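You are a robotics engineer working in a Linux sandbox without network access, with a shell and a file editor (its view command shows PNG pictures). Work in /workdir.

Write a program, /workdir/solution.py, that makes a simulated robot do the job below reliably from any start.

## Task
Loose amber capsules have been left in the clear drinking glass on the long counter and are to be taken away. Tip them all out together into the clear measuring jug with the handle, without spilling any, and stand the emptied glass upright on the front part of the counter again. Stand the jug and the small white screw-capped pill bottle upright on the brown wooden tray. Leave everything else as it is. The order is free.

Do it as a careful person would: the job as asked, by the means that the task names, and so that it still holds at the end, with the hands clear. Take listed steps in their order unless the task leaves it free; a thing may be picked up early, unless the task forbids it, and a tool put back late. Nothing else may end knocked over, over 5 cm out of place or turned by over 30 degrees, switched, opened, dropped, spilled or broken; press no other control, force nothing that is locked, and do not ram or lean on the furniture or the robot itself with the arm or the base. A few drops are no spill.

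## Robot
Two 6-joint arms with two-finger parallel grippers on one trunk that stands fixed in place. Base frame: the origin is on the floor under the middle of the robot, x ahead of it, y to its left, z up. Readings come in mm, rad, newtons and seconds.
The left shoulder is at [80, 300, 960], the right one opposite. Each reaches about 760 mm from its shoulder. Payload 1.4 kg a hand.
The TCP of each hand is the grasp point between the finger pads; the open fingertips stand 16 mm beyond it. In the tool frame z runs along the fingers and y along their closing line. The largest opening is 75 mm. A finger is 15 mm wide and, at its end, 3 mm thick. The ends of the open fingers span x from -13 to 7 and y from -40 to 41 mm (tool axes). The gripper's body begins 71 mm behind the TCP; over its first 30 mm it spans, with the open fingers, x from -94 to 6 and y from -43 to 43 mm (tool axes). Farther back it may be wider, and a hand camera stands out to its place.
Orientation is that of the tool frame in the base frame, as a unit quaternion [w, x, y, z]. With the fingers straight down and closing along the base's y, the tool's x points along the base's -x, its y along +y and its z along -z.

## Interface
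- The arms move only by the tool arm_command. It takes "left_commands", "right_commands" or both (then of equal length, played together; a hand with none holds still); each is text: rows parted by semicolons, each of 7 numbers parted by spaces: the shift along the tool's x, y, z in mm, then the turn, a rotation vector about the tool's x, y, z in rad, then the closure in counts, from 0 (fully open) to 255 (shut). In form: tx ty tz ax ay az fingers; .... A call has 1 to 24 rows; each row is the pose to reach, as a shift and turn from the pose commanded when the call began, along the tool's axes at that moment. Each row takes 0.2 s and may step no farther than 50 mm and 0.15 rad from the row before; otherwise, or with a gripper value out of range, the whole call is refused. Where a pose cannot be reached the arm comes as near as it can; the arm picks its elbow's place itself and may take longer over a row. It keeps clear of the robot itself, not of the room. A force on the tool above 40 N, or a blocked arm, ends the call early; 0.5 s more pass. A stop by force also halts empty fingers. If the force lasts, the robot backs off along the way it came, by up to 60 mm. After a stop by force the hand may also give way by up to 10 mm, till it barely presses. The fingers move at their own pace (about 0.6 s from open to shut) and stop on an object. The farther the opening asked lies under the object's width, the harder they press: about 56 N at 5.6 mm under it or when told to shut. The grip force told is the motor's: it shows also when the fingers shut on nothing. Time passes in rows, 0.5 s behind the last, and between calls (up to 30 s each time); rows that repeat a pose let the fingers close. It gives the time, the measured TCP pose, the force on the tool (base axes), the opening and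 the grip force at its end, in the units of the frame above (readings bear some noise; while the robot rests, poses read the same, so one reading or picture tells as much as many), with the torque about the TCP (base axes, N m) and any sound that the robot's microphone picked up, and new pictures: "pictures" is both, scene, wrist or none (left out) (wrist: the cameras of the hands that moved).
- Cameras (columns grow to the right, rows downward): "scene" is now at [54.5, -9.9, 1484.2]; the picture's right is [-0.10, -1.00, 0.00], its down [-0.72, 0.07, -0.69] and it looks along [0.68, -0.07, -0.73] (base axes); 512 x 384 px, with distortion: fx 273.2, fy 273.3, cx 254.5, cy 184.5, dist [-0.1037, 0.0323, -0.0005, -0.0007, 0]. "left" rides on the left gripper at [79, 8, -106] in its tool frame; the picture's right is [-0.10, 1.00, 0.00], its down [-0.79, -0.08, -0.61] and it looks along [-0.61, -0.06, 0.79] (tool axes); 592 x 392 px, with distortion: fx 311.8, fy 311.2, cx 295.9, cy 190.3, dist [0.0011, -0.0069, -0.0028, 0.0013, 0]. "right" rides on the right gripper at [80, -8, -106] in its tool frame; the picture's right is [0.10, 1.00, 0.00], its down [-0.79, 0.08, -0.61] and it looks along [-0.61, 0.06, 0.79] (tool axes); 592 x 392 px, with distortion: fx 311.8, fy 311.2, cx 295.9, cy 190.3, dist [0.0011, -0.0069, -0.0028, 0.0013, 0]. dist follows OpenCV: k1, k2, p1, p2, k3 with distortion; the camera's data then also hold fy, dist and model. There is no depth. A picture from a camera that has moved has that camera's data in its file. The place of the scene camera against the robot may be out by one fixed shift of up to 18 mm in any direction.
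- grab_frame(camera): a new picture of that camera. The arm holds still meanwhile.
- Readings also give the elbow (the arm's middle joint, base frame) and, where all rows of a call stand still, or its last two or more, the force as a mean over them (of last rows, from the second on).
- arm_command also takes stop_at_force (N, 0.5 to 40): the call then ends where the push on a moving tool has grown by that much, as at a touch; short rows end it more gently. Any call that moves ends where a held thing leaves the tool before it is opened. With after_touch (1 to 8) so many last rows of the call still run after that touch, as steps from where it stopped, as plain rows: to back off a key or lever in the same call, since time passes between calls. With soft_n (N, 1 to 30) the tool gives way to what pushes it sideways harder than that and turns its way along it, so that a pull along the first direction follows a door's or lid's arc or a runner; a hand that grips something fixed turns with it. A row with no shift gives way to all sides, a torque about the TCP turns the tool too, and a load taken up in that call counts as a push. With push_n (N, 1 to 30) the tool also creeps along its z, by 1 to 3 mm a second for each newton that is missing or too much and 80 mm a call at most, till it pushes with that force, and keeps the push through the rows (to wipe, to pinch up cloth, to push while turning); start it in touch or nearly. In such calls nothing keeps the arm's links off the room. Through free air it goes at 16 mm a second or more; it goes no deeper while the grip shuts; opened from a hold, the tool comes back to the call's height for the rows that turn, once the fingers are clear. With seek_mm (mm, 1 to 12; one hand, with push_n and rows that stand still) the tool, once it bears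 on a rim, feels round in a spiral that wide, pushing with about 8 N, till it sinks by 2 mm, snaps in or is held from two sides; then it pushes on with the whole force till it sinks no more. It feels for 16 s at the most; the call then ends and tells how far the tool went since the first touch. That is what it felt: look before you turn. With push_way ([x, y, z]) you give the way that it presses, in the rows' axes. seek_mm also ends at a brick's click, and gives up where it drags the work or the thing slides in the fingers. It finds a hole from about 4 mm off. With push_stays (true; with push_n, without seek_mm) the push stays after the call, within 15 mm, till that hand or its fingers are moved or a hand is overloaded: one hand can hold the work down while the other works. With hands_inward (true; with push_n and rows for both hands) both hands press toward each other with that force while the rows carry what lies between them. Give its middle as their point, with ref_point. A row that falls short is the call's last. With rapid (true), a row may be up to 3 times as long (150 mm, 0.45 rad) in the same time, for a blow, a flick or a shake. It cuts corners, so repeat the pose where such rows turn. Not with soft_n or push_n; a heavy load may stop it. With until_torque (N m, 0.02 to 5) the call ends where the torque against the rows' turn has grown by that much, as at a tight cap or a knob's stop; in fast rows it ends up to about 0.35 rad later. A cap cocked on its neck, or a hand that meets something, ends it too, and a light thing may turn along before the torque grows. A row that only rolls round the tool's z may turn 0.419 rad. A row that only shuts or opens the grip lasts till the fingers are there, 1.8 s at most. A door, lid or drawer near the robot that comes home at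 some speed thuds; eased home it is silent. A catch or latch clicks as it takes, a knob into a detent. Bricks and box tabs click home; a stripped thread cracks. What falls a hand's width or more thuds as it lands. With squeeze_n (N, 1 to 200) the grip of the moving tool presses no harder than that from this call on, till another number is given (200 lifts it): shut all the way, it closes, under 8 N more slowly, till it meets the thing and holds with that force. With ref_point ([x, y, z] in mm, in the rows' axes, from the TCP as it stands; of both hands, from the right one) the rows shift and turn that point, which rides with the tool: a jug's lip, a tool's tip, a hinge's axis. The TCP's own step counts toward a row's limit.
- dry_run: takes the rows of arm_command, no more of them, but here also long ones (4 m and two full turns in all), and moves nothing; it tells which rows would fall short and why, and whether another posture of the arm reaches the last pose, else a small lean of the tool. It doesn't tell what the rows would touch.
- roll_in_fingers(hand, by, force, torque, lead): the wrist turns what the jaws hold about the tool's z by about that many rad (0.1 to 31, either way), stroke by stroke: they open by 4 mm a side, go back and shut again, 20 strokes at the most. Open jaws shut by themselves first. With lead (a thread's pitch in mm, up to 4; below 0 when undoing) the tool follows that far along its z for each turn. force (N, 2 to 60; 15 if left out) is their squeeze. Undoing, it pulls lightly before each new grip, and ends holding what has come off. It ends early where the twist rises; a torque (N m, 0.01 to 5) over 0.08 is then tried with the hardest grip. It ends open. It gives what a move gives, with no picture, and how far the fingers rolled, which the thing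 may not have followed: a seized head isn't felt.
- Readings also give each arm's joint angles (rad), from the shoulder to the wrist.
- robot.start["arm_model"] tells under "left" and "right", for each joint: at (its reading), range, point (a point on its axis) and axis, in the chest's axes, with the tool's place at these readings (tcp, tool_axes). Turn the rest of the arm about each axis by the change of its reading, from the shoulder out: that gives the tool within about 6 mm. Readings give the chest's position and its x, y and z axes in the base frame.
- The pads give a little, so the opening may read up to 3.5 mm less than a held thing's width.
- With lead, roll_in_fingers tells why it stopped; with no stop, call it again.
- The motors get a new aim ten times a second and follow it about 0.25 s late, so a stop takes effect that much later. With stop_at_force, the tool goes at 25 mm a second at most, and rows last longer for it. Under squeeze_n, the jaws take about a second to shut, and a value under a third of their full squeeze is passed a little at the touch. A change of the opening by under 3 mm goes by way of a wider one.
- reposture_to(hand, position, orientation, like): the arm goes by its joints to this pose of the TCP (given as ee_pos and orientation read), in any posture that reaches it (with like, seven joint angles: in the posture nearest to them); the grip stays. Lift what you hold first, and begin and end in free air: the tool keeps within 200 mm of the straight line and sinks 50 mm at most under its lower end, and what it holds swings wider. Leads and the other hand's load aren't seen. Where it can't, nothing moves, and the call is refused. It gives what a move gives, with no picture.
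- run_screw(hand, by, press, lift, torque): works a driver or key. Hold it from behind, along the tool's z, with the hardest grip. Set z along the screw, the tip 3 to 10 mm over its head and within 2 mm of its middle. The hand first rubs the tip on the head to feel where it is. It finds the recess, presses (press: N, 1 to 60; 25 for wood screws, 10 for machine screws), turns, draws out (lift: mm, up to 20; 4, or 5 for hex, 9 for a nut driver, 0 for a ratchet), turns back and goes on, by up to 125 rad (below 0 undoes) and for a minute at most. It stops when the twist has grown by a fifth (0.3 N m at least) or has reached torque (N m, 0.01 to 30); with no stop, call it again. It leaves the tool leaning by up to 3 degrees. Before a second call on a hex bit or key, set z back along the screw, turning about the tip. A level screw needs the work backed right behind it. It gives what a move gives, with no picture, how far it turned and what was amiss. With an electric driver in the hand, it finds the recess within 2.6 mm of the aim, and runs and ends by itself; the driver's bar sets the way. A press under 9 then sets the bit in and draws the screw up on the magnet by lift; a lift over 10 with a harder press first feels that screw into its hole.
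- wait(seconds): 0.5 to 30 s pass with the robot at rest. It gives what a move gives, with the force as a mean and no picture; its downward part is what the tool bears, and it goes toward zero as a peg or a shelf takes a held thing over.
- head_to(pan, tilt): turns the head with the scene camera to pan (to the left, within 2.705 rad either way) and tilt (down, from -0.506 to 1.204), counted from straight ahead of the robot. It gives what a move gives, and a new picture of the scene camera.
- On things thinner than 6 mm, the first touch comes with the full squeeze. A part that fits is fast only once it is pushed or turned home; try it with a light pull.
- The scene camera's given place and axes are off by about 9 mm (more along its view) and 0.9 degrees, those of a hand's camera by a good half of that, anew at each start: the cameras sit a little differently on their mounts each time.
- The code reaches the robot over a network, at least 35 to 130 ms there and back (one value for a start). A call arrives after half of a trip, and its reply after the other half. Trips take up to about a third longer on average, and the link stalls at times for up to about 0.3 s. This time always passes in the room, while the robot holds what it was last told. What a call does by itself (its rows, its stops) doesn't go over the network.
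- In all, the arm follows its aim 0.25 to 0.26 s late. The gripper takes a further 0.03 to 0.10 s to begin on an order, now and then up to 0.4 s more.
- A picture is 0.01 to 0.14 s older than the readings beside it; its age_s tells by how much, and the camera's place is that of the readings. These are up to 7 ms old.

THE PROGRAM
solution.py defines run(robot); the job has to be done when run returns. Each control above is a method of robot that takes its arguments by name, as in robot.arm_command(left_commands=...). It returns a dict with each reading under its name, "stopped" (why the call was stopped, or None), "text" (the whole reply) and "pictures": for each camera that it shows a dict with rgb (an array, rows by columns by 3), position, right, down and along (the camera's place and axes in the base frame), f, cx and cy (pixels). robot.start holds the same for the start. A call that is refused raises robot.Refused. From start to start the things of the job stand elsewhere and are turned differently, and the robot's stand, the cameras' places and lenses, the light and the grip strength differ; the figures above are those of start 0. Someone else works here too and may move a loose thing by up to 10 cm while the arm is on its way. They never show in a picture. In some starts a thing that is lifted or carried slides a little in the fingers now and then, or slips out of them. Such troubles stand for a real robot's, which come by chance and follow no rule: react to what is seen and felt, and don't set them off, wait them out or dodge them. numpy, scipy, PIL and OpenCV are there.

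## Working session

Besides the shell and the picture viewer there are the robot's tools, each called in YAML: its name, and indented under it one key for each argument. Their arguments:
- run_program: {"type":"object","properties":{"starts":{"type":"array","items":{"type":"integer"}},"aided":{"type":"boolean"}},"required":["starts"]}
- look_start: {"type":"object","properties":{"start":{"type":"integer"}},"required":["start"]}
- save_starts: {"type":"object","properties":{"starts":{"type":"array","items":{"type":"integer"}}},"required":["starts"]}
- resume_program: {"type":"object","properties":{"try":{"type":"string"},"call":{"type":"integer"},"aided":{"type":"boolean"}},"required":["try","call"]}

Start 0 reads:
time_s: 0.0
left_ee_pos: [308.0, 302.8, 884.8]
left_orientation: [0.005, -0.001, 1.0, 0.003]
left_wrist_force: [0.5, 0.7, -0.4]
left_moment: [0.01, 0.01, -0.02]
left_opening: 74.8
left_grasp_force: 0.0
left_joint angles: [-0.007, 0.138, 0.0, 2.063, 0.93, 1.576, -0.005]
left_elbow: [115.7, 299.2, 1218.9]
right_ee_pos: [306.1, -302.4, 884.4]
right_orientation: [0.001, 0.0, 1.0, -0.004]
right_wrist_force: [0.5, -0.5, 0.6]
right_moment: [0.0, -0.01, 0.0]
right_opening: 74.9
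right_grasp_force: 0.0
right_joint angles: [-0.003, 0.14, 0.0, 2.066, 0.935, 1.58, -0.003]
right_elbow: [115.8, -301.0, 1223.9]
chest position: [-0.0, 0.1, 959.9]
chest axes: [[1.0, 0.0, 0.0], [0.0, 1.0, 0.0], [0.0, 0.0, 1.0]]
head pan, tilt: [-0.099, 0.815]
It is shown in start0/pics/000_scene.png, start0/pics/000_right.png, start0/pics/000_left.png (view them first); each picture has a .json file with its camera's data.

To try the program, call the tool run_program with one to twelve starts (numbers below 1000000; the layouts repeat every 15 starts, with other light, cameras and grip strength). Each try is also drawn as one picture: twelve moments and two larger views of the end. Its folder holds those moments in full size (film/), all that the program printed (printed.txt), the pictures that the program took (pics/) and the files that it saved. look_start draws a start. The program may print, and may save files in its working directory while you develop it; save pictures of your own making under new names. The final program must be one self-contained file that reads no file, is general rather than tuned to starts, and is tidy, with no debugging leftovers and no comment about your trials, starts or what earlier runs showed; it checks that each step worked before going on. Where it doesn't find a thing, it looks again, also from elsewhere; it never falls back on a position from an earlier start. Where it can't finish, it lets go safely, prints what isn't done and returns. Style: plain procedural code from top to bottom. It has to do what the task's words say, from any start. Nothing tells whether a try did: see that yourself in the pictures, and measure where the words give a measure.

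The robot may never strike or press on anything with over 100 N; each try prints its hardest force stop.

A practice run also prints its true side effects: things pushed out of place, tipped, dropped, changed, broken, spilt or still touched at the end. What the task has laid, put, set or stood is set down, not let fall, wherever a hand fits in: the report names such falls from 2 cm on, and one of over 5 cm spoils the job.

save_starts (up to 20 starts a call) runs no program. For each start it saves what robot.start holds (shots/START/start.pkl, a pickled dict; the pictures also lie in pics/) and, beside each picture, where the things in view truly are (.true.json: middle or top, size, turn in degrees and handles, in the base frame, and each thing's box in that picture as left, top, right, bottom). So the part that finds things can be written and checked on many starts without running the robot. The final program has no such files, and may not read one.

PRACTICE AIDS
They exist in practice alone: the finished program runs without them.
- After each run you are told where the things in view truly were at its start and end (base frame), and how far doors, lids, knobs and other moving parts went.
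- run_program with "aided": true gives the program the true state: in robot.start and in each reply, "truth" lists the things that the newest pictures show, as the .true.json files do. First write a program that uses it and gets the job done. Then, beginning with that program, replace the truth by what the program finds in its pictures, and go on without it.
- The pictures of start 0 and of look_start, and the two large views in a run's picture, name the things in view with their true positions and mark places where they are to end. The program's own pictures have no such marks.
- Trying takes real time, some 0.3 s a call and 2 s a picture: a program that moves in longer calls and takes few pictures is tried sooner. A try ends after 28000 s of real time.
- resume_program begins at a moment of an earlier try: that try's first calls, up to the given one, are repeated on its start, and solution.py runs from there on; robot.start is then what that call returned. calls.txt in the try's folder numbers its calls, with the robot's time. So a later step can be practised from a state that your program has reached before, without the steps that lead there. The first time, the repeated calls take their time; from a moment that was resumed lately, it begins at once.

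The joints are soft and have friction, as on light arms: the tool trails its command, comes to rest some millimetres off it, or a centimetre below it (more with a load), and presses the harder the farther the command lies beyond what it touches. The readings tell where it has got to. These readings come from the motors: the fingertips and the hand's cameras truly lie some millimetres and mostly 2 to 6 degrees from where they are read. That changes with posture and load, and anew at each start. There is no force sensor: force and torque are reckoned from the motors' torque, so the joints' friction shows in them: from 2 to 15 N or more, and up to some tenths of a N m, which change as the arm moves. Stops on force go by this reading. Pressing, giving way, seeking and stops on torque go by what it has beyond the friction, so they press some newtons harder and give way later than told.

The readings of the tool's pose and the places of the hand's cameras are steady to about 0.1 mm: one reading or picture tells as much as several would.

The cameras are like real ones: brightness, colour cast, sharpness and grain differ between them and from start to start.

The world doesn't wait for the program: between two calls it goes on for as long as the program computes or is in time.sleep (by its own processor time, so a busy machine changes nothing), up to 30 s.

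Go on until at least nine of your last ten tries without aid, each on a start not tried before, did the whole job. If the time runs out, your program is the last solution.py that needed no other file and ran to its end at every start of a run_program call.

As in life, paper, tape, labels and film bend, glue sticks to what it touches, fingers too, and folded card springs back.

```bash
cd /workdir; ls -laR . | head -50; cat start0/pics/*.json; nproc; free -g; python3 -c "import cv2, scipy, numpy, sys; print(cv2.__version__, scipy.__version__, numpy.__version__, sys.version)"; pip list 2>/dev/null
```

```text
.:
total 16
drwxr-xr-x  4 agent agent 4096 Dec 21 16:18 .
drwxr-xr-x 22 root  root  4096 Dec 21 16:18 ..
drwxr-xr-x  2 agent agent 4096 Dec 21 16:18 pics
drwxr-xr-x  3 agent agent 4096 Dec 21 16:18 start0

./pics:
total 8
drwxr-xr-x 2 agent agent 4096 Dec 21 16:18 .
drwxr-xr-x 4 agent agent 4096 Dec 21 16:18 ..

./start0:
total 12
drwxr-xr-x 3 agent agent 4096 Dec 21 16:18 .
drwxr-xr-x 4 agent agent 4096 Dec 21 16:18 ..
drwxr-xr-x 2 agent agent 4096 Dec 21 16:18 pics

./start0/pics:
total 868
drwxr-xr-x 2 agent agent   4096 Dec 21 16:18 .
drwxr-xr-x 3 agent agent   4096 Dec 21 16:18 ..
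-rw-r--r-- 1 agent agent    275 Jan  1  1970 000_left.json
-rw-r--r-- 1 agent agent 282184 Jan  1  1970 000_left.png
-rw-r--r-- 1 agent agent    276 Jan  1  1970 000_right.json
-rw-r--r-- 1 agent agent 297395 Jan  1  1970 000_right.png
-rw-r--r-- 1 agent agent    275 Jan  1  1970 000_scene.json
-rw-r--r-- 1 agent agent 286665 Jan  1  1970 000_scene.png
{"position": [227.5, 309.7, 990.5], "right": [0.0971, 0.9952, 0.0058], "down": [0.7811, -0.0798, 0.6193], "along": [0.6169, -0.0557, -0.7851], "f": 311.8, "cx": 295.9, "cy": 190.3, "fy": 311.2, "dist": [0.0011, -0.0069, -0.0028, 0.0013, 0], "model": "radial", "age_s": 0.099}{"position": [225.7, -309.4, 991.4], "right": [-0.0969, 0.9953, -0.0087], "down": [0.7862, 0.0819, 0.6125], "along": [0.6103, 0.0526, -0.7904], "f": 311.8, "cx": 295.9, "cy": 190.3, "fy": 311.2, "dist": [0.0011, -0.0069, -0.0028, 0.0013, 0], "model": "radial", "age_s": 0.068}{"position": [54.5, -9.9, 1484.2], "right": [-0.0986, -0.9951, 0.0], "down": [-0.7243, 0.0718, -0.6858], "along": [0.6824, -0.0676, -0.7278], "f": 273.2, "cx": 254.5, "cy": 184.5, "fy": 273.3, "dist": [-0.1037, 0.0323, -0.0005, -0.0007, 0], "model": "radial", "age_s": 0.095}2
               total        used        free      shared  buff/cache   available
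Mem:               3           0           3           0           0           3
Swap:              0           0           0
4.12.0 1.16.1 2.3.5 3.13.15 (main, Aug  5 2026, 12:25:43) [GCC 15.3.0]
```

View /workdir/start0/pics/000_scene.png

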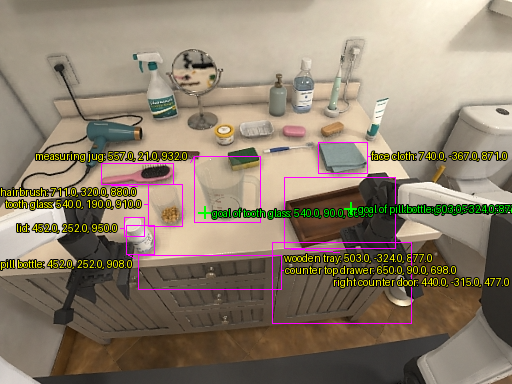

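View /workdir/start0/pics/000_right.png

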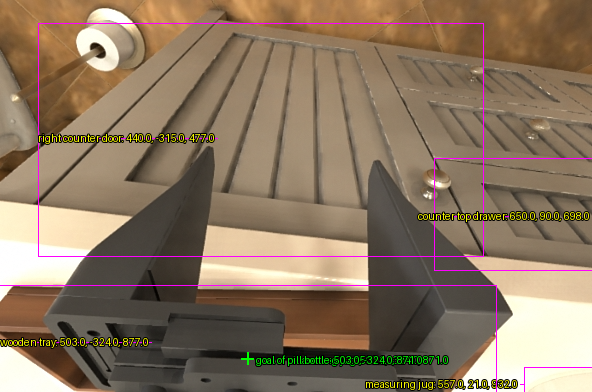

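View /workdir/start0/pics/000_left.png

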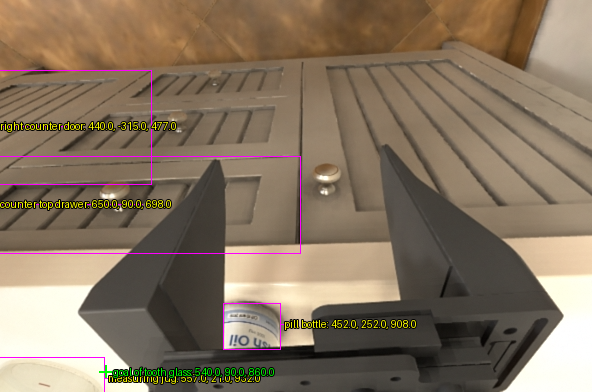

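save_starts:
  starts: [0,1,2,3,4,5,6,7,8,9,10,11,12,13,14,15,16,17,18,19]

```text
shots/0: start.pkl, pics/000_scene.true.json, pics/000_right.true.json, pics/000_left.true.json
shots/1: start.pkl, pics/000_scene.true.json, pics/000_right.true.json, pics/000_left.true.json
shots/2: start.pkl, pics/000_scene.true.json, pics/000_right.true.json, pics/000_left.true.json
shots/3: start.pkl, pics/000_scene.true.json, pics/000_right.true.json, pics/000_left.true.json
shots/4: start.pkl, pics/000_scene.true.json, pics/000_right.true.json, pics/000_left.true.json
shots/5: start.pkl, pics/000_scene.true.json, pics/000_right.true.json, pics/000_left.true.json
shots/6: start.pkl, pics/000_scene.true.json, pics/000_right.true.json, pics/000_left.true.json
shots/7: start.pkl, pics/000_scene.true.json, pics/000_right.true.json, pics/000_left.true.json
shots/8: start.pkl, pics/000_scene.true.json, pics/000_right.true.json, pics/000_left.true.json
shots/9: start.pkl, pics/000_scene.true.json, pics/000_right.true.json, pics/000_left.true.json
shots/10: start.pkl, pics/000_scene.true.json, pics/000_right.true.json, pics/000_left.true.json
shots/11: start.pkl, pics/000_scene.true.json, pics/000_right.true.json, pics/000_left.true.json
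shots/12: start.pkl, pics/000_scene.true.json, pics/000_right.true.json, pics/000_left.true.json
shots/13: start.pkl, pics/000_scene.true.json, pics/000_right.true.json, pics/000_left.true.json
shots/14: start.pkl, pics/000_scene.true.json, pics/000_right.true.json, pics/000_left.true.json
shots/15: start.pkl, pics/000_scene.true.json, pics/000_right.true.json, pics/000_left.true.json
shots/16: start.pkl, pics/000_scene.true.json, pics/000_right.true.json, pics/000_left.true.json
shots/17: start.pkl, pics/000_scene.true.json, pics/000_right.true.json, pics/000_left.true.json
shots/18: start.pkl, pics/000_scene.true.json, pics/000_right.true.json, pics/000_left.true.json
shots/19: start.pkl, pics/000_scene.true.json, pics/000_right.true.json, pics/000_left.true.json
```

```bash
cd /workdir; ls shots/0 shots/0/pics; cat shots/0/pics/000_scene.true.json; echo; python3 -c "
import pickle
d=pickle.load(open('shots/0/start.pkl','rb'))
for k,v in d.items():
    if k=='pictures':
        for c,p in v.items(): print(c,{a:(b if a!='rgb' else b.shape) for a,b in p.items()})
    else: print(k,':',v)
"
```

```text
shots/0:
pics
start.pkl

shots/0/pics:
000_left.json
000_left.png
000_left.true.json
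000_right.json
000_right.png
000_right.true.json
000_scene.json
000_scene.png
000_scene.true.json
{"time_s": 0.0, "things": [{"name": "tooth glass", "centre": [540.0, 190.0, 910.0], "size": [76.0, 74.0, 100.0], "yaw": -90.0, "tilt": 0, "foot_top_z": [860.0, 960.0], "box": [148, 184, 182, 226]}, {"name": "measuring jug", "centre": [557.0, 21.0, 932.0], "size": [173.0, 120.0, 145.0], "yaw": -107.0, "tilt": 0, "foot_top_z": [860.0, 1005.0], "handles": [[533.0, -56.0, 940.0]], "box": [194, 156, 260, 222]}, {"name": "counter front", "top": [540.0, 90.0, 860.0], "size": [1200.0, 240.0], "yaw": -90.0}, {"name": "wooden tray", "centre": [503.0, -324.0, 877.0], "size": [360.0, 136.0, 34.0], "yaw": -80.0, "tilt": 0, "foot_top_z": [860.0, 894.0], "box": [284, 177, 395, 248]}, {"name": "pill bottle", "centre": [452.0, 252.0, 908.0], "size": [52.0, 52.0, 96.0], "yaw": -124.0, "tilt": 0, "foot_top_z": [860.0, 956.0], "box": [126, 225, 154, 254]}, {"name": "lid", "centre": [452.0, 252.0, 950.0], "size": [44.0, 44.0, 18.0], "yaw": -124.0, "tilt": 0, "foot_top_z": [941.0, 959.0], "box": [124, 217, 144, 236]}, {"name": "hairbrush", "centre": [711.0, 320.0, 880.0], "size": [234.0, 68.0, 40.0], "yaw": -85.0, "tilt": 3, "foot_top_z": [858.0, 902.0], "handles": [[704.0, 390.0, 869.0]], "box": [101, 163, 173, 184]}, {"name": "right counter door", "centre": [440.0, -315.0, 477.0], "handles": [[408.0, -143.0, 720.0]], "moves": "turns", "axis": [0.0, 0.0, 1.0], "pivot": [431.0, -515.0, 500.0], "now": 0.0, "shut_open": [0.0, 100.0], "box": [272, 242, 411, 323]}, {"name": "face cloth", "centre": [740.0, -367.0, 871.0], "corners": [[802.0, -430.0, 865.0], [809.0, -302.0, 869.0], [661.0, -317.0, 870.0], [677.0, -431.0, 887.0]], "top_z": 894.0, "box": [318, 142, 367, 173]}, {"name": "counter top drawer",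 "centre": [650.0, 90.0, 698.0], "handles": [[415.0, 94.0, 728.0]], "moves": "slides", "axis": [-1.0, 0.0, 0.0], "now": 0.0, "shut_open": [0.0, 430.0], "box": [138, 255, 281, 289]}]}
stopped : None
text : time_s: 0.0
left_ee_pos: [308.0, 302.8, 884.8]
left_orientation: [0.005, -0.001, 1.0, 0.003]
left_wrist_force: [0.5, 0.7, -0.4]
left_moment: [0.01, 0.01, -0.02]
left_opening: 74.8
left_grasp_force: 0.0
left_joint angles: [-0.007, 0.138, 0.0, 2.063, 0.93, 1.576, -0.005]
left_elbow: [115.7, 299.2, 1218.9]
right_ee_pos: [306.1, -302.4, 884.4]
right_orientation: [0.001, 0.0, 1.0, -0.004]
right_wrist_force: [0.5, -0.5, 0.6]
right_moment: [0.0, -0.01, 0.0]
right_opening: 74.9
right_grasp_force: 0.0
right_joint angles: [-0.003, 0.14, 0.0, 2.066, 0.935, 1.58, -0.003]
right_elbow: [115.8, -301.0, 1223.9]
chest position: [-0.0, 0.1, 959.9]
chest axes: [[1.0, 0.0, 0.0], [0.0, 1.0, 0.0], [0.0, 0.0, 1.0]]
head pan, tilt: [-0.099, 0.815]
time_s : 0.0
left_ee_pos : [308.0, 302.8, 884.8]
left_orientation : [0.005, -0.001, 1.0, 0.003]
left_wrist_force : [0.5, 0.7, -0.4]
left_moment : [0.01, 0.01, -0.02]
left_opening : 74.8
left_grasp_force : 0.0
left_joint angles : [-0.007, 0.138, 0.0, 2.063, 0.93, 1.576, -0.005]
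left_elbow : [115.7, 299.2, 1218.9]
right_ee_pos : [306.1, -302.4, 884.4]
right_orientation : [0.001, 0.0, 1.0, -0.004]
right_wrist_force : [0.5, -0.5, 0.6]
right_moment : [0.0, -0.01, 0.0]
right_opening : 74.9
right_grasp_force : 0.0
right_joint angles : [-0.003, 0.14, 0.0, 2.066, 0.935, 1.58, -0.003]
right_elbow : [115.8, -301.0, 1223.9]
chest position : [-0.0, 0.1, 959.9]
chest axes : [[1.0, 0.0, 0.0], [0.0, 1.0, 0.0], [0.0, 0.0, 1.0]]
head pan, tilt : [-0.099, 0.815]
scene {'position': array([  54.5,   -9.9, 1484.2]), 'right': array([-0.0986, -0.9951,  0.    ]), 'down': array([-0.7243,  0.0718, -0.6858]), 'along': array([ 0.6824, -0.0676, -0.7278]), 'f': 273.2, 'cx': 254.5, 'cy': 184.5, 'fy': 273.3, 'dist': array([-0.1037,  0.0323, -0.0005, -0.0007,  0.    ]), 'model': 'radial', 'age_s': 0.095, 'rgb': (384, 512, 3)}
right {'position': array([ 225.7, -309.4,  991.4]), 'right': array([-0.0969,  0.9953, -0.0087]), 'down': array([0.7862, 0.0819, 0.6125]), 'along': array([ 0.6103,  0.0526, -0.7904]), 'f': 311.8, 'cx': 295.9, 'cy': 190.3, 'fy': 311.2, 'dist': array([ 0.0011, -0.0069, -0.0028,  0.0013,  0.    ]), 'model': 'radial', 'age_s': 0.068, 'rgb': (392, 592, 3)}
left {'position': array([227.5, 309.7, 990.5]), 'right': array([0.0971, 0.9952, 0.0058]), 'down': array([ 0.7811, -0.0798,  0.6193]), 'along': array([ 0.6169, -0.0557, -0.7851]), 'f': 311.8, 'cx': 295.9, 'cy': 190.3, 'fy': 311.2, 'dist': array([ 0.0011, -0.0069, -0.0028,  0.0013,  0.    ]), 'model': 'radial', 'age_s': 0.099, 'rgb': (392, 592, 3)}
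arm_model : {'left': {'at': [-0.00698, 0.13823, 0.0, 2.0635, 0.93009, 1.57586, -0.00576], 'range': [[-2.58309, 3.01942], [-1.53589, 2.05949], [0.0, 0.0], [0.03491, 3.05433], [-1.53589, 1.53589], [0.03491, 3.10669], [-2.05949, 2.05949]], 'point': [[60.0, 300.0, -40.9], [80.0, 300.1, 0.0], [80.0, 300.1, 0.0], [116.4, 300.4, 261.5], [349.6, 302.0, 165.4], [389.8, 302.3, 91.8], [350.7, 302.2, 56.1]], 'axis': [[0.0, 0.0, -1.0], [-0.0069, 1.0, 0.0], [0.0, 0.0, 0.0], [-0.0069, 1.0, 0.0], [-0.0069, 1.0, 0.0], [0.9999, 0.0069, 0.0098], [-0.0098, -0.0052, 0.9999]], 'slides': [False, False, False, False, False, False, False], 'tcp': [308.0, 302.8, -75.3], 'tool_axes': [[-1.0, -0.0012, -0.0098], [-0.0013, 1.0, 0.0051], [0.0098, 0.0052, -0.9999]]}, 'right': {'at': [-0.00367, 0.13893, 0.0, 2.06577, 0.93532, 1.579, -0.00419], 'range': [[-2.58309, 3.01942], [-1.53589, 2.05949], [0.0, 0.0], [0.03491, 3.05433], [-1.53589, 1.53589], [0.03491, 3.10669], [-2.05949, 2.05949]], 'point': [[60.0, -300.0, -40.9], [80.0, -300.0, 0.0], [80.0, -300.0, 0.0], [116.5, -300.2, 261.5], [349.5, -301.0, 164.7], [389.1, -301.2, 90.8], [349.7, -301.4, 55.4]], 'axis': [[0.0, 0.0, 1.0], [0.0037, 1.0, 0.0], [0.0, 0.0, 0.0], [0.0037, 1.0, 0.0], [0.0037, 1.0, 0.0], [-1.0, 0.0037, -0.0016], [0.0016, -0.0081, -1.0]], 'slides': [False, False, False, False, False, False, False], 'tcp': [305.9, -302.4, -75.7], 'tool_axes': [[-1.0, -0.0004, -0.0016], [-0.0004, 1.0, -0.0081], [0.0016, -0.0081, -1.0]]}}
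```

```bash
cd /workdir; mkdir -p tmp; python3 -c "
from PIL import Image, ImageDraw
import pickle
for b in range(3):
    im=Image.new('RGB',(512*3,384*2))
    for i in range(6):
        s=b*6+i
        d=pickle.load(open(f'shots/{s}/start.pkl','rb'))
        t=Image.fromarray(d['pictures']['scene']['rgb']); ImageDraw.Draw(t).text((5,5),str(s),fill=(255,0,0))
        im.paste(t,(512*(i%3),384*(i//3)))
    im.save(f'tmp/m{b}.png')
"
```

```text
(no output)
```

View /workdir/tmp/m0.png

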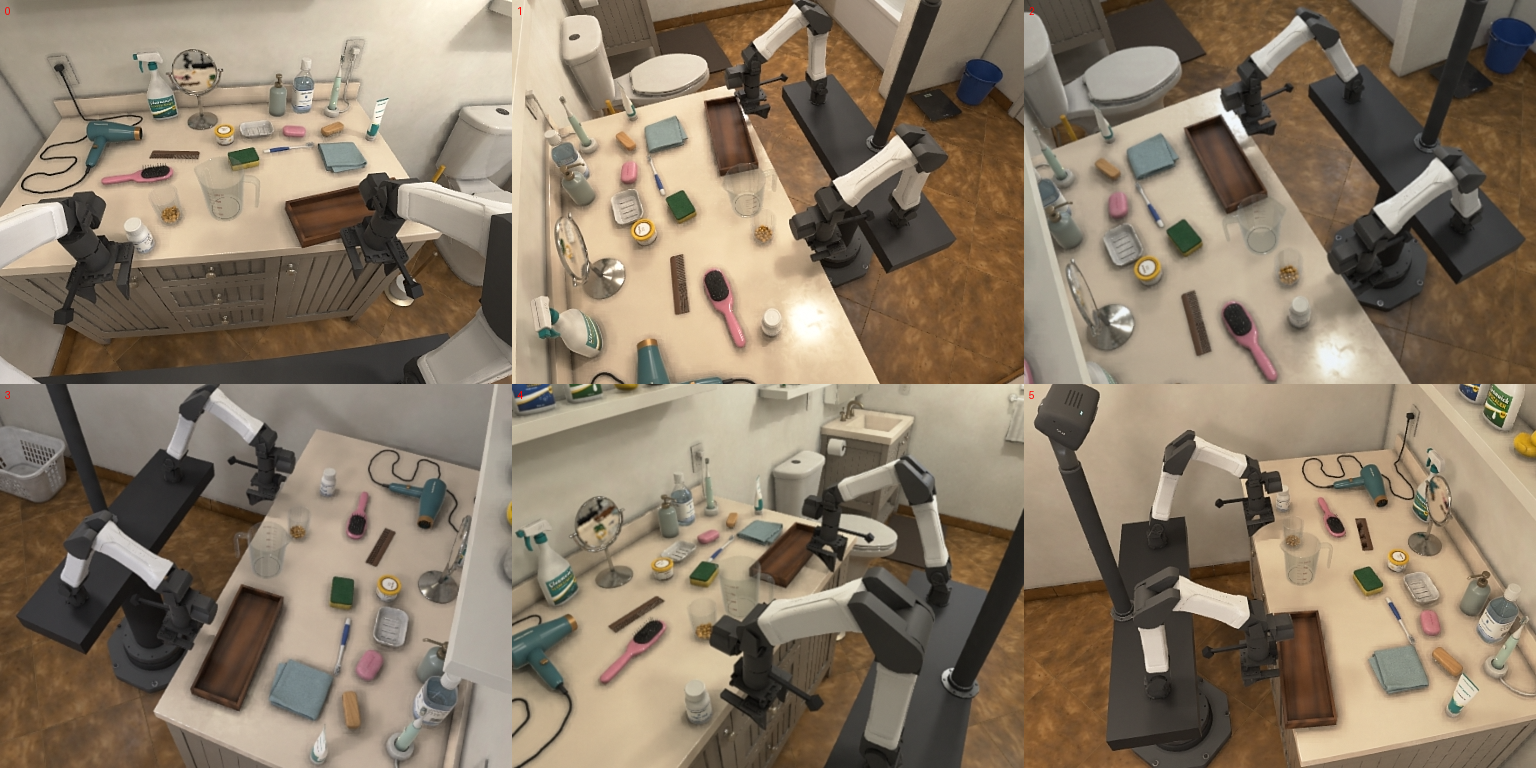

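View /workdir/tmp/m1.png

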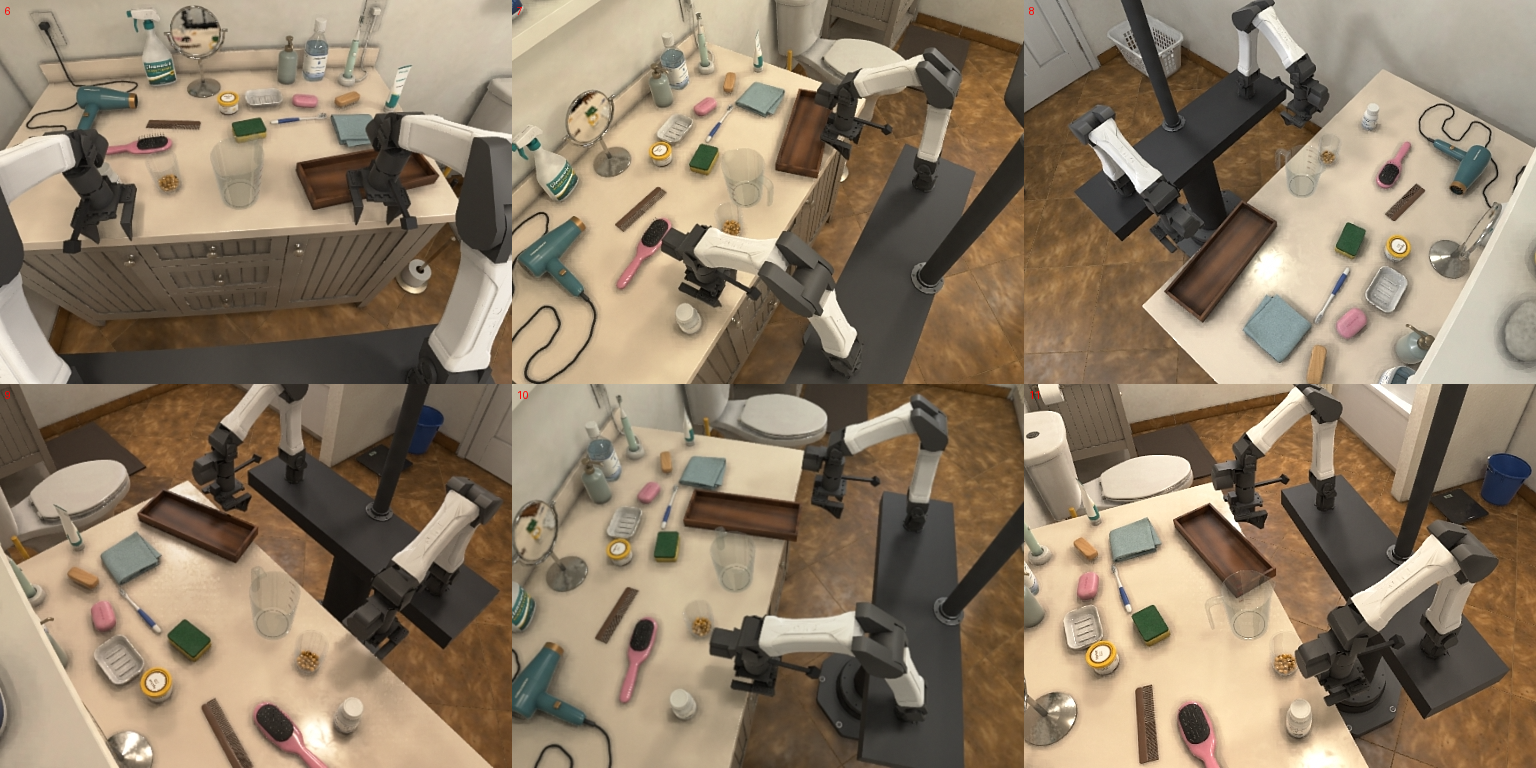

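View /workdir/tmp/m2.png

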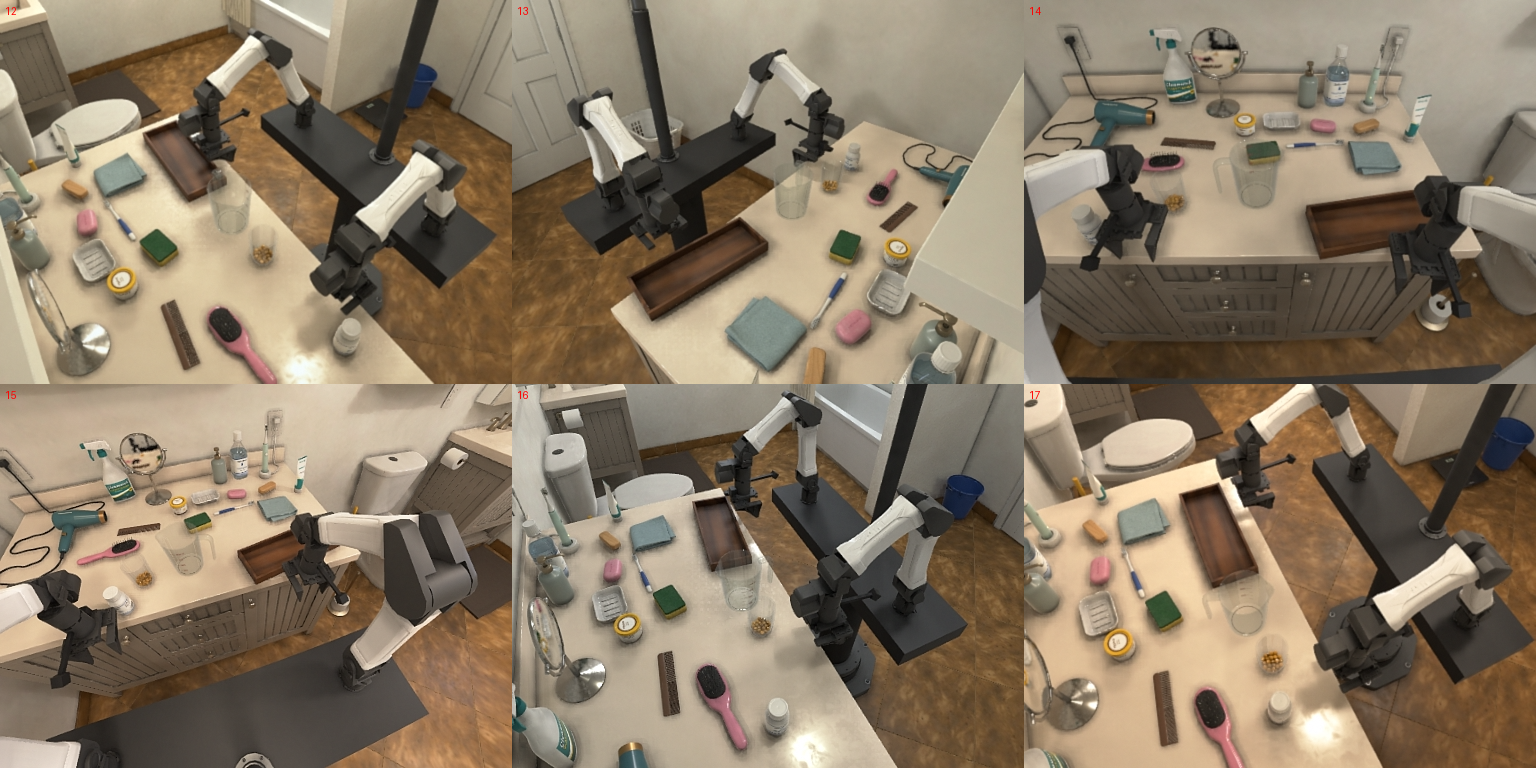

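```bash
cd /workdir; python3 -c "
import json,pickle
for s in range(20):
    t=json.load(open(f'shots/{s}/pics/000_scene.true.json'))['things']
    d=pickle.load(open(f'shots/{s}/start.pkl','rb'))
    print('==',s,d['head pan, tilt'],d['pictures']['scene']['position'],d['chest position'],d['pictures']['scene']['f'])
    for x in t:
        if 'moves' in x or x['name'] in('lid',): continue
        print('  ',x['name'],x.get('centre',x.get('top')),x.get('size'),x.get('yaw'),x.get('handles',''))
"
```

```text
== 0 [-0.099, 0.815] [  54.5   -9.9 1484.2] [-0.0, 0.1, 959.9] 273.2
   tooth glass [540.0, 190.0, 910.0] [76.0, 74.0, 100.0] -90.0 
   measuring jug [557.0, 21.0, 932.0] [173.0, 120.0, 145.0] -107.0 [[533.0, -56.0, 940.0]]
   counter front [540.0, 90.0, 860.0] [1200.0, 240.0] -90.0 
   wooden tray [503.0, -324.0, 877.0] [360.0, 136.0, 34.0] -80.0 
   pill bottle [452.0, 252.0, 908.0] [52.0, 52.0, 96.0] -124.0 
   hairbrush [711.0, 320.0, 880.0] [234.0, 68.0, 40.0] -85.0 [[704.0, 390.0, 869.0]]
   face cloth [740.0, -367.0, 871.0] None None Traceback (most recent call last):
  File "<string>", line 6, in <module>
    print('==',s,d['head pan, tilt'],d['pictures']['scene']['position'],d['chest position'],d['pictures']['scene']['f'])
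                 ~^^^^^^^^^^^^^^^^^^
KeyError: 'head pan, tilt'
```

```bash
cd /workdir; python3 -c "
import json,pickle
for s in range(20):
    t=json.load(open(f'shots/{s}/pics/000_scene.true.json'))['things']
    d=pickle.load(open(f'shots/{s}/start.pkl','rb'))
    p=d['pictures']['scene']
    print('==',s,d.get('head pan, tilt'),p['position'],p['along'],d['chest position'],p['f'],p['rgb'].shape,p['dist'], d['left_ee_pos'],d['right_ee_pos'], d['pictures']['left']['f'],d['pictures']['left']['rgb'].shape)
    for x in t:
        if 'moves' in x or x['name'] in('lid',): continue
        print('  ',x['name'],x.get('centre',x.get('top')),x.get('size'),x.get('yaw'),x.get('handles',''))
"
```

```text
== 0 [-0.099, 0.815] [  54.5   -9.9 1484.2] [ 0.6824 -0.0676 -0.7278] [-0.0, 0.1, 959.9] 273.2 (384, 512, 3) [-0.1037  0.0323 -0.0005 -0.0007  0.    ] [308.0, 302.8, 884.8] [306.1, -302.4, 884.4] 311.8 (392, 592, 3)
   tooth glass [540.0, 190.0, 910.0] [76.0, 74.0, 100.0] -90.0 
   measuring jug [557.0, 21.0, 932.0] [173.0, 120.0, 145.0] -107.0 [[533.0, -56.0, 940.0]]
   counter front [540.0, 90.0, 860.0] [1200.0, 240.0] -90.0 
   wooden tray [503.0, -324.0, 877.0] [360.0, 136.0, 34.0] -80.0 
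   pill bottle [452.0, 252.0, 908.0] [52.0, 52.0, 96.0] -124.0 
   hairbrush [711.0, 320.0, 880.0] [234.0, 68.0, 40.0] -85.0 [[704.0, 390.0, 869.0]]
   face cloth [740.0, -367.0, 871.0] None None 
== 1 None [ 642.5  647.9 1828.7] [-0.2033 -0.5353 -0.8198] [-0.2, -0.0, 960.1] 350.3 (384, 512, 3) [-0.1037  0.0323 -0.0005 -0.0007  0.    ] [306.8, 302.8, 884.8] [302.9, -302.4, 884.1] 311.8 (392, 592, 3)
   tooth glass [487.0, 202.0, 910.0] [76.0, 74.0, 100.0] -168.0 
   measuring jug [482.0, 78.0, 932.0] [173.0, 120.0, 145.0] -177.0 [[402.0, 75.0, 940.0]]
   counter front [490.0, 140.0, 860.0] [1200.0, 240.0] -90.0 
   wooden tray [459.0, -234.0, 877.0] [360.0, 136.0, 34.0] 84.0 
   pill bottle [561.0, 463.0, 908.0] [52.0, 52.0, 96.0] 177.0 
   hairbrush [661.0, 370.0, 880.0] [234.0, 68.0, 40.0] -85.0 [[654.0, 440.0, 869.0]]
   face cloth [690.0, -317.0, 871.0] None None 
== 2 None [ 867.6  702.6 2084.9] [-0.2628 -0.5229 -0.8108] [-0.0, -0.2, 960.0] 477.6 (384, 512, 3) [-0.1037  0.0323 -0.0005 -0.0007  0.    ] [396.8, 302.8, 886.0] [397.7, -302.8, 884.3] 311.8 (392, 592, 3)
   tooth glass [591.0, 209.0, 910.0] [76.0, 74.0, 100.0] -105.0 
   measuring jug [618.0, 65.0, 932.0] [173.0, 120.0, 145.0] -18.0 [[694.0, 41.0, 940.0]]
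   counter front [590.0, 90.0, 860.0] [1200.0, 240.0] -90.0 
   wooden tray [588.0, -234.0, 877.0] [360.0, 136.0, 34.0] -91.0 
   pill bottle [621.0, 325.0, 908.0] [52.0, 52.0, 96.0] 65.0 
   hairbrush [761.0, 320.0, 880.0] [234.0, 68.0, 40.0] -85.0 [[754.0, 390.0, 869.0]]
   face cloth [790.0, -367.0, 871.0] None None 
== 3 None [ 895.1 -837.4 2050.1] [-0.2488  0.5692 -0.7836] [0.1, 0.2, 960.0] 472.2 (384, 512, 3) [-0.1037  0.0323 -0.0005 -0.0007  0.    ] [396.3, 303.0, 886.4] [398.5, -300.6, 884.5] 311.8 (392, 592, 3)
   tooth glass [592.0, 204.0, 910.0] [76.0, 74.0, 100.0] -149.0 
   measuring jug [535.0, 34.0, 932.0] [173.0, 120.0, 145.0] -167.0 [[456.0, 16.0, 940.0]]
   counter front [590.0, 140.0, 860.0] [1200.0, 240.0] -90.0 
   wooden tray [589.0, -255.0, 877.0] [360.0, 136.0, 34.0] -87.0 
   pill bottle [620.0, 440.0, 908.0] [52.0, 52.0, 96.0] -30.0 
   hairbrush [761.0, 370.0, 880.0] [234.0, 68.0, 40.0] -85.0 [[754.0, 440.0, 869.0]]
   face cloth [790.0, -317.0, 871.0] None None 
== 4 None [  84.   709.7 1589.5] [ 0.4104 -0.7072 -0.5757] [0.1, 0.1, 959.8] 368.2 (384, 512, 3) [-0.1037  0.0323 -0.0005 -0.0007  0.    ] [302.9, 302.1, 888.4] [395.8, -297.3, 884.0] 311.8 (392, 592, 3)
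   tooth glass [589.0, 173.0, 910.0] [76.0, 74.0, 100.0] -149.0 
   measuring jug [552.0, 29.0, 932.0] [173.0, 120.0, 145.0] -171.0 [[472.0, 16.0, 940.0]]
   wooden tray [567.0, -293.0, 877.0] [360.0, 136.0, 34.0] 92.0 
   pill bottle [446.0, 377.0, 908.0] [52.0, 52.0, 96.0] -138.0 
   face cloth [740.0, -367.0, 871.0] None None 
   hairbrush [711.0, 320.0, 880.0] [234.0, 68.0, 40.0] -85.0 [[704.0, 390.0, 869.0]]
   toothbrush [805.0, -195.0, 868.0] [190.0, 15.0, 17.0] -84.0 [[801.0, -157.0, 864.0]]
   sponge [750.0, -30.0, 876.0] None None 
== 5 None [ 277.4 -979.4 2018.3] [ 0.1155  0.664  -0.7388] [-0.0, 0.1, 960.1] 461.3 (384, 512, 3) [-0.1037  0.0323 -0.0005 -0.0007  0.    ] [396.8, 297.4, 888.5] [305.2, -300.1, 884.4] 311.8 (392, 592, 3)
   tooth glass [544.0, 208.0, 910.0] [76.0, 74.0, 100.0] -145.0 
   measuring jug [554.0, 49.0, 932.0] [173.0, 120.0, 145.0] -5.0 [[634.0, 42.0, 940.0]]
   wooden tray [470.0, -305.0, 877.0] [360.0, 136.0, 34.0] 85.0 
   pill bottle [546.0, 409.0, 908.0] [52.0, 52.0, 96.0] -61.0 
   hairbrush [711.0, 320.0, 880.0] [234.0, 68.0, 40.0] -85.0 [[704.0, 390.0, 869.0]]
   comb [815.0, 210.0, 862.0] [175.0, 40.0, 4.0] -98.0 
   face cloth [740.0, -367.0, 871.0] None None 
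== 6 [-0.075, 0.89] [  49.2   -7.2 1476.9] [ 0.628  -0.0477 -0.7767] [0.0, -0.2, 959.9] 294.5 (384, 512, 3) [-0.1037  0.0323 -0.0005 -0.0007  0.    ] [397.2, 302.5, 886.7] [398.6, -301.9, 885.6] 311.8 (392, 592, 3)
   tooth glass [560.0, 193.0, 910.0] [76.0, 74.0, 100.0] 105.0 
   measuring jug [531.0, 0.0, 932.0] [173.0, 120.0, 145.0] -34.0 [[597.0, -46.0, 940.0]]
   counter front [540.0, 90.0, 860.0] [1200.0, 240.0] -90.0 
   wooden tray [550.0, -337.0, 877.0] [360.0, 136.0, 34.0] 99.0 
   pill bottle [547.0, 338.0, 908.0] [52.0, 52.0, 96.0] -82.0 
   hairbrush [711.0, 320.0, 880.0] [234.0, 68.0, 40.0] -85.0 [[704.0, 390.0, 869.0]]
   face cloth [740.0, -367.0, 871.0] None None 
   toothbrush [805.0, -195.0, 868.0] [190.0, 15.0, 17.0] -84.0 [[801.0, -157.0, 864.0]]
   comb [815.0, 210.0, 862.0] [175.0, 40.0, 4.0] -98.0 
   sponge [750.0, -30.0, 876.0] None None 
== 7 None [ 122.3  555.8 1860. ] [ 0.2952 -0.4993 -0.8146] [0.1, -0.0, 960.0] 394.9 (384, 512, 3) [-0.1037  0.0323 -0.0005 -0.0007  0.    ] [396.1, 300.1, 885.3] [306.7, -299.1, 884.4] 311.8 (392, 592, 3)
   tooth glass [487.0, 139.0, 910.0] [76.0, 74.0, 100.0] -3.0 
   measuring jug [506.0, 11.0, 932.0] [173.0, 120.0, 145.0] 171.0 [[426.0, 24.0, 940.0]]
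   wooden tray [470.0, -305.0, 877.0] [360.0, 136.0, 34.0] -74.0 
   pill bottle [431.0, 411.0, 908.0] [52.0, 52.0, 96.0] 3.0 
   hairbrush [661.0, 320.0, 880.0] [234.0, 68.0, 40.0] -85.0 [[654.0, 390.0, 869.0]]
   comb [765.0, 210.0, 862.0] [175.0, 40.0, 4.0] -98.0 
   face cloth [690.0, -367.0, 871.0] None None 
   sponge [700.0, -30.0, 876.0] None None 
== 8 None [ 854.5 -439.2 1875.7] [-0.3315  0.4142 -0.8477] [0.2, 0.0, 959.9] 355.5 (384, 512, 3) [-0.1037  0.0323 -0.0005 -0.0007  0.    ] [304.4, 300.5, 885.7] [306.7, -299.1, 884.7] 311.8 (392, 592, 3)
   tooth glass [511.0, 233.0, 910.0] [76.0, 74.0, 100.0] 161.0 
   measuring jug [495.0, 88.0, 932.0] [173.0, 120.0, 145.0] -172.0 [[415.0, 76.0, 940.0]]
   wooden tray [492.0, -265.0, 877.0] [360.0, 136.0, 34.0] -85.0 
   pill bottle [538.0, 467.0, 908.0] [52.0, 52.0, 96.0] -13.0 
   hairbrush [711.0, 370.0, 880.0] [234.0, 68.0, 40.0] -85.0 [[704.0, 440.0, 869.0]]
   face cloth [740.0, -317.0, 871.0] None None 
== 9 None [ 879.1  508.8 1804. ] [-0.391  -0.484  -0.7829] [0.1, 0.3, 959.9] 411.8 (384, 512, 3) [-0.1037  0.0323 -0.0005 -0.0007  0.    ] [307.8, 302.7, 884.4] [305.8, -302.2, 884.1] 311.8 (392, 592, 3)
   tooth glass [507.0, 245.0, 910.0] [76.0, 74.0, 100.0] -171.0 
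   measuring jug [497.0, 90.0, 932.0] [173.0, 120.0, 145.0] -101.0 [[483.0, 11.0, 940.0]]
   counter front [490.0, 140.0, 860.0] [1200.0, 240.0] -90.0 
   wooden tray [460.0, -307.0, 877.0] [360.0, 136.0, 34.0] -68.0 
   pill bottle [539.0, 404.0, 908.0] [52.0, 52.0, 96.0] 41.0 
   hairbrush [661.0, 370.0, 880.0] [234.0, 68.0, 40.0] -85.0 [[654.0, 440.0, 869.0]]
   face cloth [690.0, -317.0, 871.0] None None 
== 10 None [ 366.7  612.5 1869. ] [ 0.1151 -0.5332 -0.8381] [-0.2, -0.1, 960.0] 398.2 (384, 512, 3) [-0.1037  0.0323 -0.0005 -0.0007  0.    ] [398.6, 297.5, 885.6] [306.3, -299.4, 884.6] 311.8 (392, 592, 3)
   tooth glass [619.0, 200.0, 910.0] [76.0, 74.0, 100.0] -19.0 
   measuring jug [581.0, 12.0, 932.0] [173.0, 120.0, 145.0] -50.0 [[633.0, -50.0, 940.0]]
   counter front [590.0, 90.0, 860.0] [1200.0, 240.0] -90.0 
   wooden tray [604.0, -204.0, 877.0] [360.0, 136.0, 34.0] 3.0 
   pill bottle [597.0, 413.0, 908.0] [52.0, 52.0, 96.0] 100.0 
   hairbrush [761.0, 320.0, 880.0] [234.0, 68.0, 40.0] -85.0 [[754.0, 390.0, 869.0]]
== 11 None [ 619.4  629.1 1744.7] [-0.2504 -0.6055 -0.7554] [0.0, -0.0, 960.1] 406.3 (384, 512, 3) [-0.1037  0.0323 -0.0005 -0.0007  0.    ] [305.6, 297.9, 885.3] [302.7, -300.3, 884.4] 311.8 (392, 592, 3)
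   tooth glass [426.0, 201.0, 910.0] [76.0, 74.0, 100.0] 68.0 
   measuring jug [478.0, 53.0, 932.0] [173.0, 120.0, 145.0] -4.0 [[558.0, 47.0, 940.0]]
   counter front [490.0, 90.0, 860.0] [1200.0, 240.0] -90.0 
   wooden tray [445.0, -229.0, 877.0] [360.0, 136.0, 34.0] -76.0 
   pill bottle [458.0, 346.0, 908.0] [52.0, 52.0, 96.0] 33.0 
   hairbrush [661.0, 320.0, 880.0] [234.0, 68.0, 40.0] -85.0 [[654.0, 390.0, 869.0]]
   face cloth [690.0, -367.0, 871.0] None None 
== 12 None [ 872.2  573.3 1760.3] [-0.3806 -0.5684 -0.7295] [0.0, -0.1, 960.0] 390.5 (384, 512, 3) [-0.1037  0.0323 -0.0005 -0.0007  0.    ] [399.3, 301.5, 884.5] [397.9, -299.6, 884.4] 311.8 (392, 592, 3)
   tooth glass [529.0, 98.0, 910.0] [76.0, 74.0, 100.0] 166.0 
   measuring jug [530.0, -68.0, 932.0] [173.0, 120.0, 145.0] -97.0 [[520.0, -148.0, 940.0]]
   counter front [540.0, 40.0, 860.0] [1200.0, 240.0] -90.0 
   wooden tray [530.0, -369.0, 877.0] [360.0, 136.0, 34.0] 89.0 
   pill bottle [513.0, 402.0, 908.0] [52.0, 52.0, 96.0] -178.0 
   hairbrush [711.0, 270.0, 880.0] [234.0, 68.0, 40.0] -85.0 [[704.0, 340.0, 869.0]]
   face cloth [740.0, -417.0, 871.0] None None 
   toothbrush [805.0, -245.0, 868.0] [190.0, 15.0, 17.0] -84.0 [[801.0, -207.0, 864.0]]
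   sponge [750.0, -80.0, 876.0] None None 
   comb [815.0, 160.0, 862.0] [175.0, 40.0, 4.0] -98.0 
== 13 None [ 998.9 -625.8 1600.8] [-0.5193  0.5992 -0.6093] [0.3, 0.1, 960.2] 339.7 (384, 512, 3) [-0.1037  0.0323 -0.0005 -0.0007  0.    ] [398.0, 300.5, 885.0] [305.9, -301.6, 884.1] 311.8 (392, 592, 3)
   tooth glass [563.0, 240.0, 910.0] [76.0, 74.0, 100.0] 102.0 
   measuring jug [521.0, 77.0, 932.0] [173.0, 120.0, 145.0] 112.0 [[491.0, 151.0, 940.0]]
   wooden tray [483.0, -282.0, 877.0] [360.0, 136.0, 34.0] -100.0 
   pill bottle [557.0, 404.0, 908.0] [52.0, 52.0, 96.0] -12.0 
   hairbrush [711.0, 370.0, 880.0] [234.0, 68.0, 40.0] -85.0 [[704.0, 440.0, 869.0]]
   comb [815.0, 260.0, 862.0] [175.0, 40.0, 4.0] -98.0 
   face cloth [740.0, -317.0, 871.0] None None 
== 14 [-0.017, 0.817] [  54.9   -1.8 1484. ] [ 0.6839 -0.0123 -0.7295] [0.0, -0.1, 959.8] 300.8 (384, 512, 3) [-0.1037  0.0323 -0.0005 -0.0007  0.    ] [398.0, 300.8, 886.0] [306.5, -302.3, 884.4] 311.8 (392, 592, 3)
   tooth glass [560.0, 249.0, 910.0] [76.0, 74.0, 100.0] -114.0 
   measuring jug [594.0, 51.0, 932.0] [173.0, 120.0, 145.0] 99.0 [[581.0, 131.0, 940.0]]
   counter front [540.0, 140.0, 860.0] [1200.0, 240.0] -90.0 
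   wooden tray [495.0, -277.0, 877.0] [360.0, 136.0, 34.0] -80.0 
   pill bottle [464.0, 419.0, 908.0] [52.0, 52.0, 96.0] -99.0 
   hairbrush [711.0, 370.0, 880.0] [234.0, 68.0, 40.0] -85.0 [[704.0, 440.0, 869.0]]
   comb [815.0, 260.0, 862.0] [175.0, 40.0, 4.0] -98.0 
   face cloth [740.0, -317.0, 871.0] None None 
== 15 [-0.318, 0.909] [  43.3  -29.3 1475.1] [ 0.5841 -0.1918 -0.7887] [0.0, -0.0, 959.9] 218.2 (384, 512, 3) [-0.1037  0.0323 -0.0005 -0.0007  0.    ] [308.1, 300.3, 885.3] [305.3, -299.9, 884.6] 311.8 (392, 592, 3)
   tooth glass [540.0, 190.0, 910.0] [76.0, 74.0, 100.0] -90.0 
   measuring jug [557.0, 21.0, 932.0] [173.0, 120.0, 145.0] -107.0 [[533.0, -56.0, 940.0]]
   counter front [540.0, 90.0, 860.0] [1200.0, 240.0] -90.0 
   wooden tray [503.0, -324.0, 877.0] [360.0, 136.0, 34.0] -80.0 
   pill bottle [452.0, 252.0, 908.0] [52.0, 52.0, 96.0] -124.0 
   hairbrush [711.0, 320.0, 880.0] [234.0, 68.0, 40.0] -85.0 [[704.0, 390.0, 869.0]]
   face cloth [740.0, -367.0, 871.0] None None 
== 16 None [ 718.6  736.7 1702. ] [-0.2781 -0.6415 -0.7149] [0.1, 0.0, 960.0] 359.4 (384, 512, 3) [-0.1037  0.0323 -0.0005 -0.0007  0.    ] [307.0, 299.9, 884.9] [304.3, -298.2, 884.3] 311.8 (392, 592, 3)
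   tooth glass [487.0, 202.0, 910.0] [76.0, 74.0, 100.0] -168.0 
   measuring jug [482.0, 78.0, 932.0] [173.0, 120.0, 145.0] -177.0 [[402.0, 75.0, 940.0]]
   counter front [490.0, 140.0, 860.0] [1200.0, 240.0] -90.0 
   wooden tray [459.0, -234.0, 877.0] [360.0, 136.0, 34.0] 84.0 
   pill bottle [561.0, 463.0, 908.0] [52.0, 52.0, 96.0] 177.0 
   hairbrush [661.0, 370.0, 880.0] [234.0, 68.0, 40.0] -85.0 [[654.0, 440.0, 869.0]]
   face cloth [690.0, -317.0, 871.0] None None 
== 17 None [ 724.9  533.5 1804.5] [-0.2254 -0.5206 -0.8235] [0.2, -0.1, 960.1] 395.0 (384, 512, 3) [-0.1037  0.0323 -0.0005 -0.0007  0.    ] [396.3, 297.3, 885.4] [397.7, -300.4, 884.5] 311.8 (392, 592, 3)
   tooth glass [591.0, 209.0, 910.0] [76.0, 74.0, 100.0] -105.0 
   measuring jug [618.0, 65.0, 932.0] [173.0, 120.0, 145.0] -18.0 [[694.0, 41.0, 940.0]]
   counter front [590.0, 90.0, 860.0] [1200.0, 240.0] -90.0 
   wooden tray [588.0, -234.0, 877.0] [360.0, 136.0, 34.0] -91.0 
   pill bottle [621.0, 325.0, 908.0] [52.0, 52.0, 96.0] 65.0 
   hairbrush [761.0, 320.0, 880.0] [234.0, 68.0, 40.0] -85.0 [[754.0, 390.0, 869.0]]
   face cloth [790.0, -367.0, 871.0] None None 
== 18 None [ 956.8 -468.9 1825.1] [-0.3614  0.4518 -0.8156] [0.1, 0.0, 960.0] 347.5 (384, 512, 3) [-0.1037  0.0323 -0.0005 -0.0007  0.    ] [395.8, 300.4, 885.9] [398.7, -298.3, 884.4] 311.8 (392, 592, 3)
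   tooth glass [592.0, 204.0, 910.0] [76.0, 74.0, 100.0] -149.0 
   measuring jug [535.0, 34.0, 932.0] [173.0, 120.0, 145.0] -167.0 [[456.0, 16.0, 940.0]]
   counter front [590.0, 140.0, 860.0] [1200.0, 240.0] -90.0 
   wooden tray [589.0, -255.0, 877.0] [360.0, 136.0, 34.0] -87.0 
   pill bottle [620.0, 440.0, 908.0] [52.0, 52.0, 96.0] -30.0 
   hairbrush [761.0, 370.0, 880.0] [234.0, 68.0, 40.0] -85.0 [[754.0, 440.0, 869.0]]
   face cloth [790.0, -317.0, 871.0] None None 
== 19 None [ -95.3  479.2 1703.1] [ 0.604  -0.4388 -0.6653] [-0.0, 0.1, 960.0] 390.5 (384, 512, 3) [-0.1037  0.0323 -0.0005 -0.0007  0.    ] [302.9, 301.9, 891.5] [397.0, -303.1, 884.9] 311.8 (392, 592, 3)
   tooth glass [589.0, 173.0, 910.0] [76.0, 74.0, 100.0] -149.0 
   measuring jug [552.0, 29.0, 932.0] [173.0, 120.0, 145.0] -171.0 [[472.0, 16.0, 940.0]]
   counter front [540.0, 90.0, 860.0] [1200.0, 240.0] -90.0 
   wooden tray [567.0, -293.0, 877.0] [360.0, 136.0, 34.0] 92.0 
   pill bottle [446.0, 377.0, 908.0] [52.0, 52.0, 96.0] -138.0 
   face cloth [740.0, -367.0, 871.0] None None 
   hairbrush [711.0, 320.0, 880.0] [234.0, 68.0, 40.0] -85.0 [[704.0, 390.0, 869.0]]
   toothbrush [805.0, -195.0, 868.0] [190.0, 15.0, 17.0] -84.0 [[801.0, -157.0, 864.0]]
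   sponge [750.0, -30.0, 876.0] None None 
```

```bash
cd /workdir; python3 -c "
from PIL import Image
import pickle
im=Image.new('RGB',(1500,1000))
for i,(s,box) in enumerate([(6,(140,120,290,220)),(14,(100,120,290,230)),(9,(220,160,400,360)),(13,(240,130,370,230))]):
    d=pickle.load(open(f'shots/{s}/start.pkl','rb'))
    t=Image.fromarray(d['pictures']['scene']['rgb']).crop(box)
    k=min(750/t.width,500/t.height)
    im.paste(t.resize((int(t.width*k),int(t.height*k)),Image.BICUBIC),(750*(i%2),500*(i//2)))
im.save('tmp/z.png')
"
```

```text
(no output)
```

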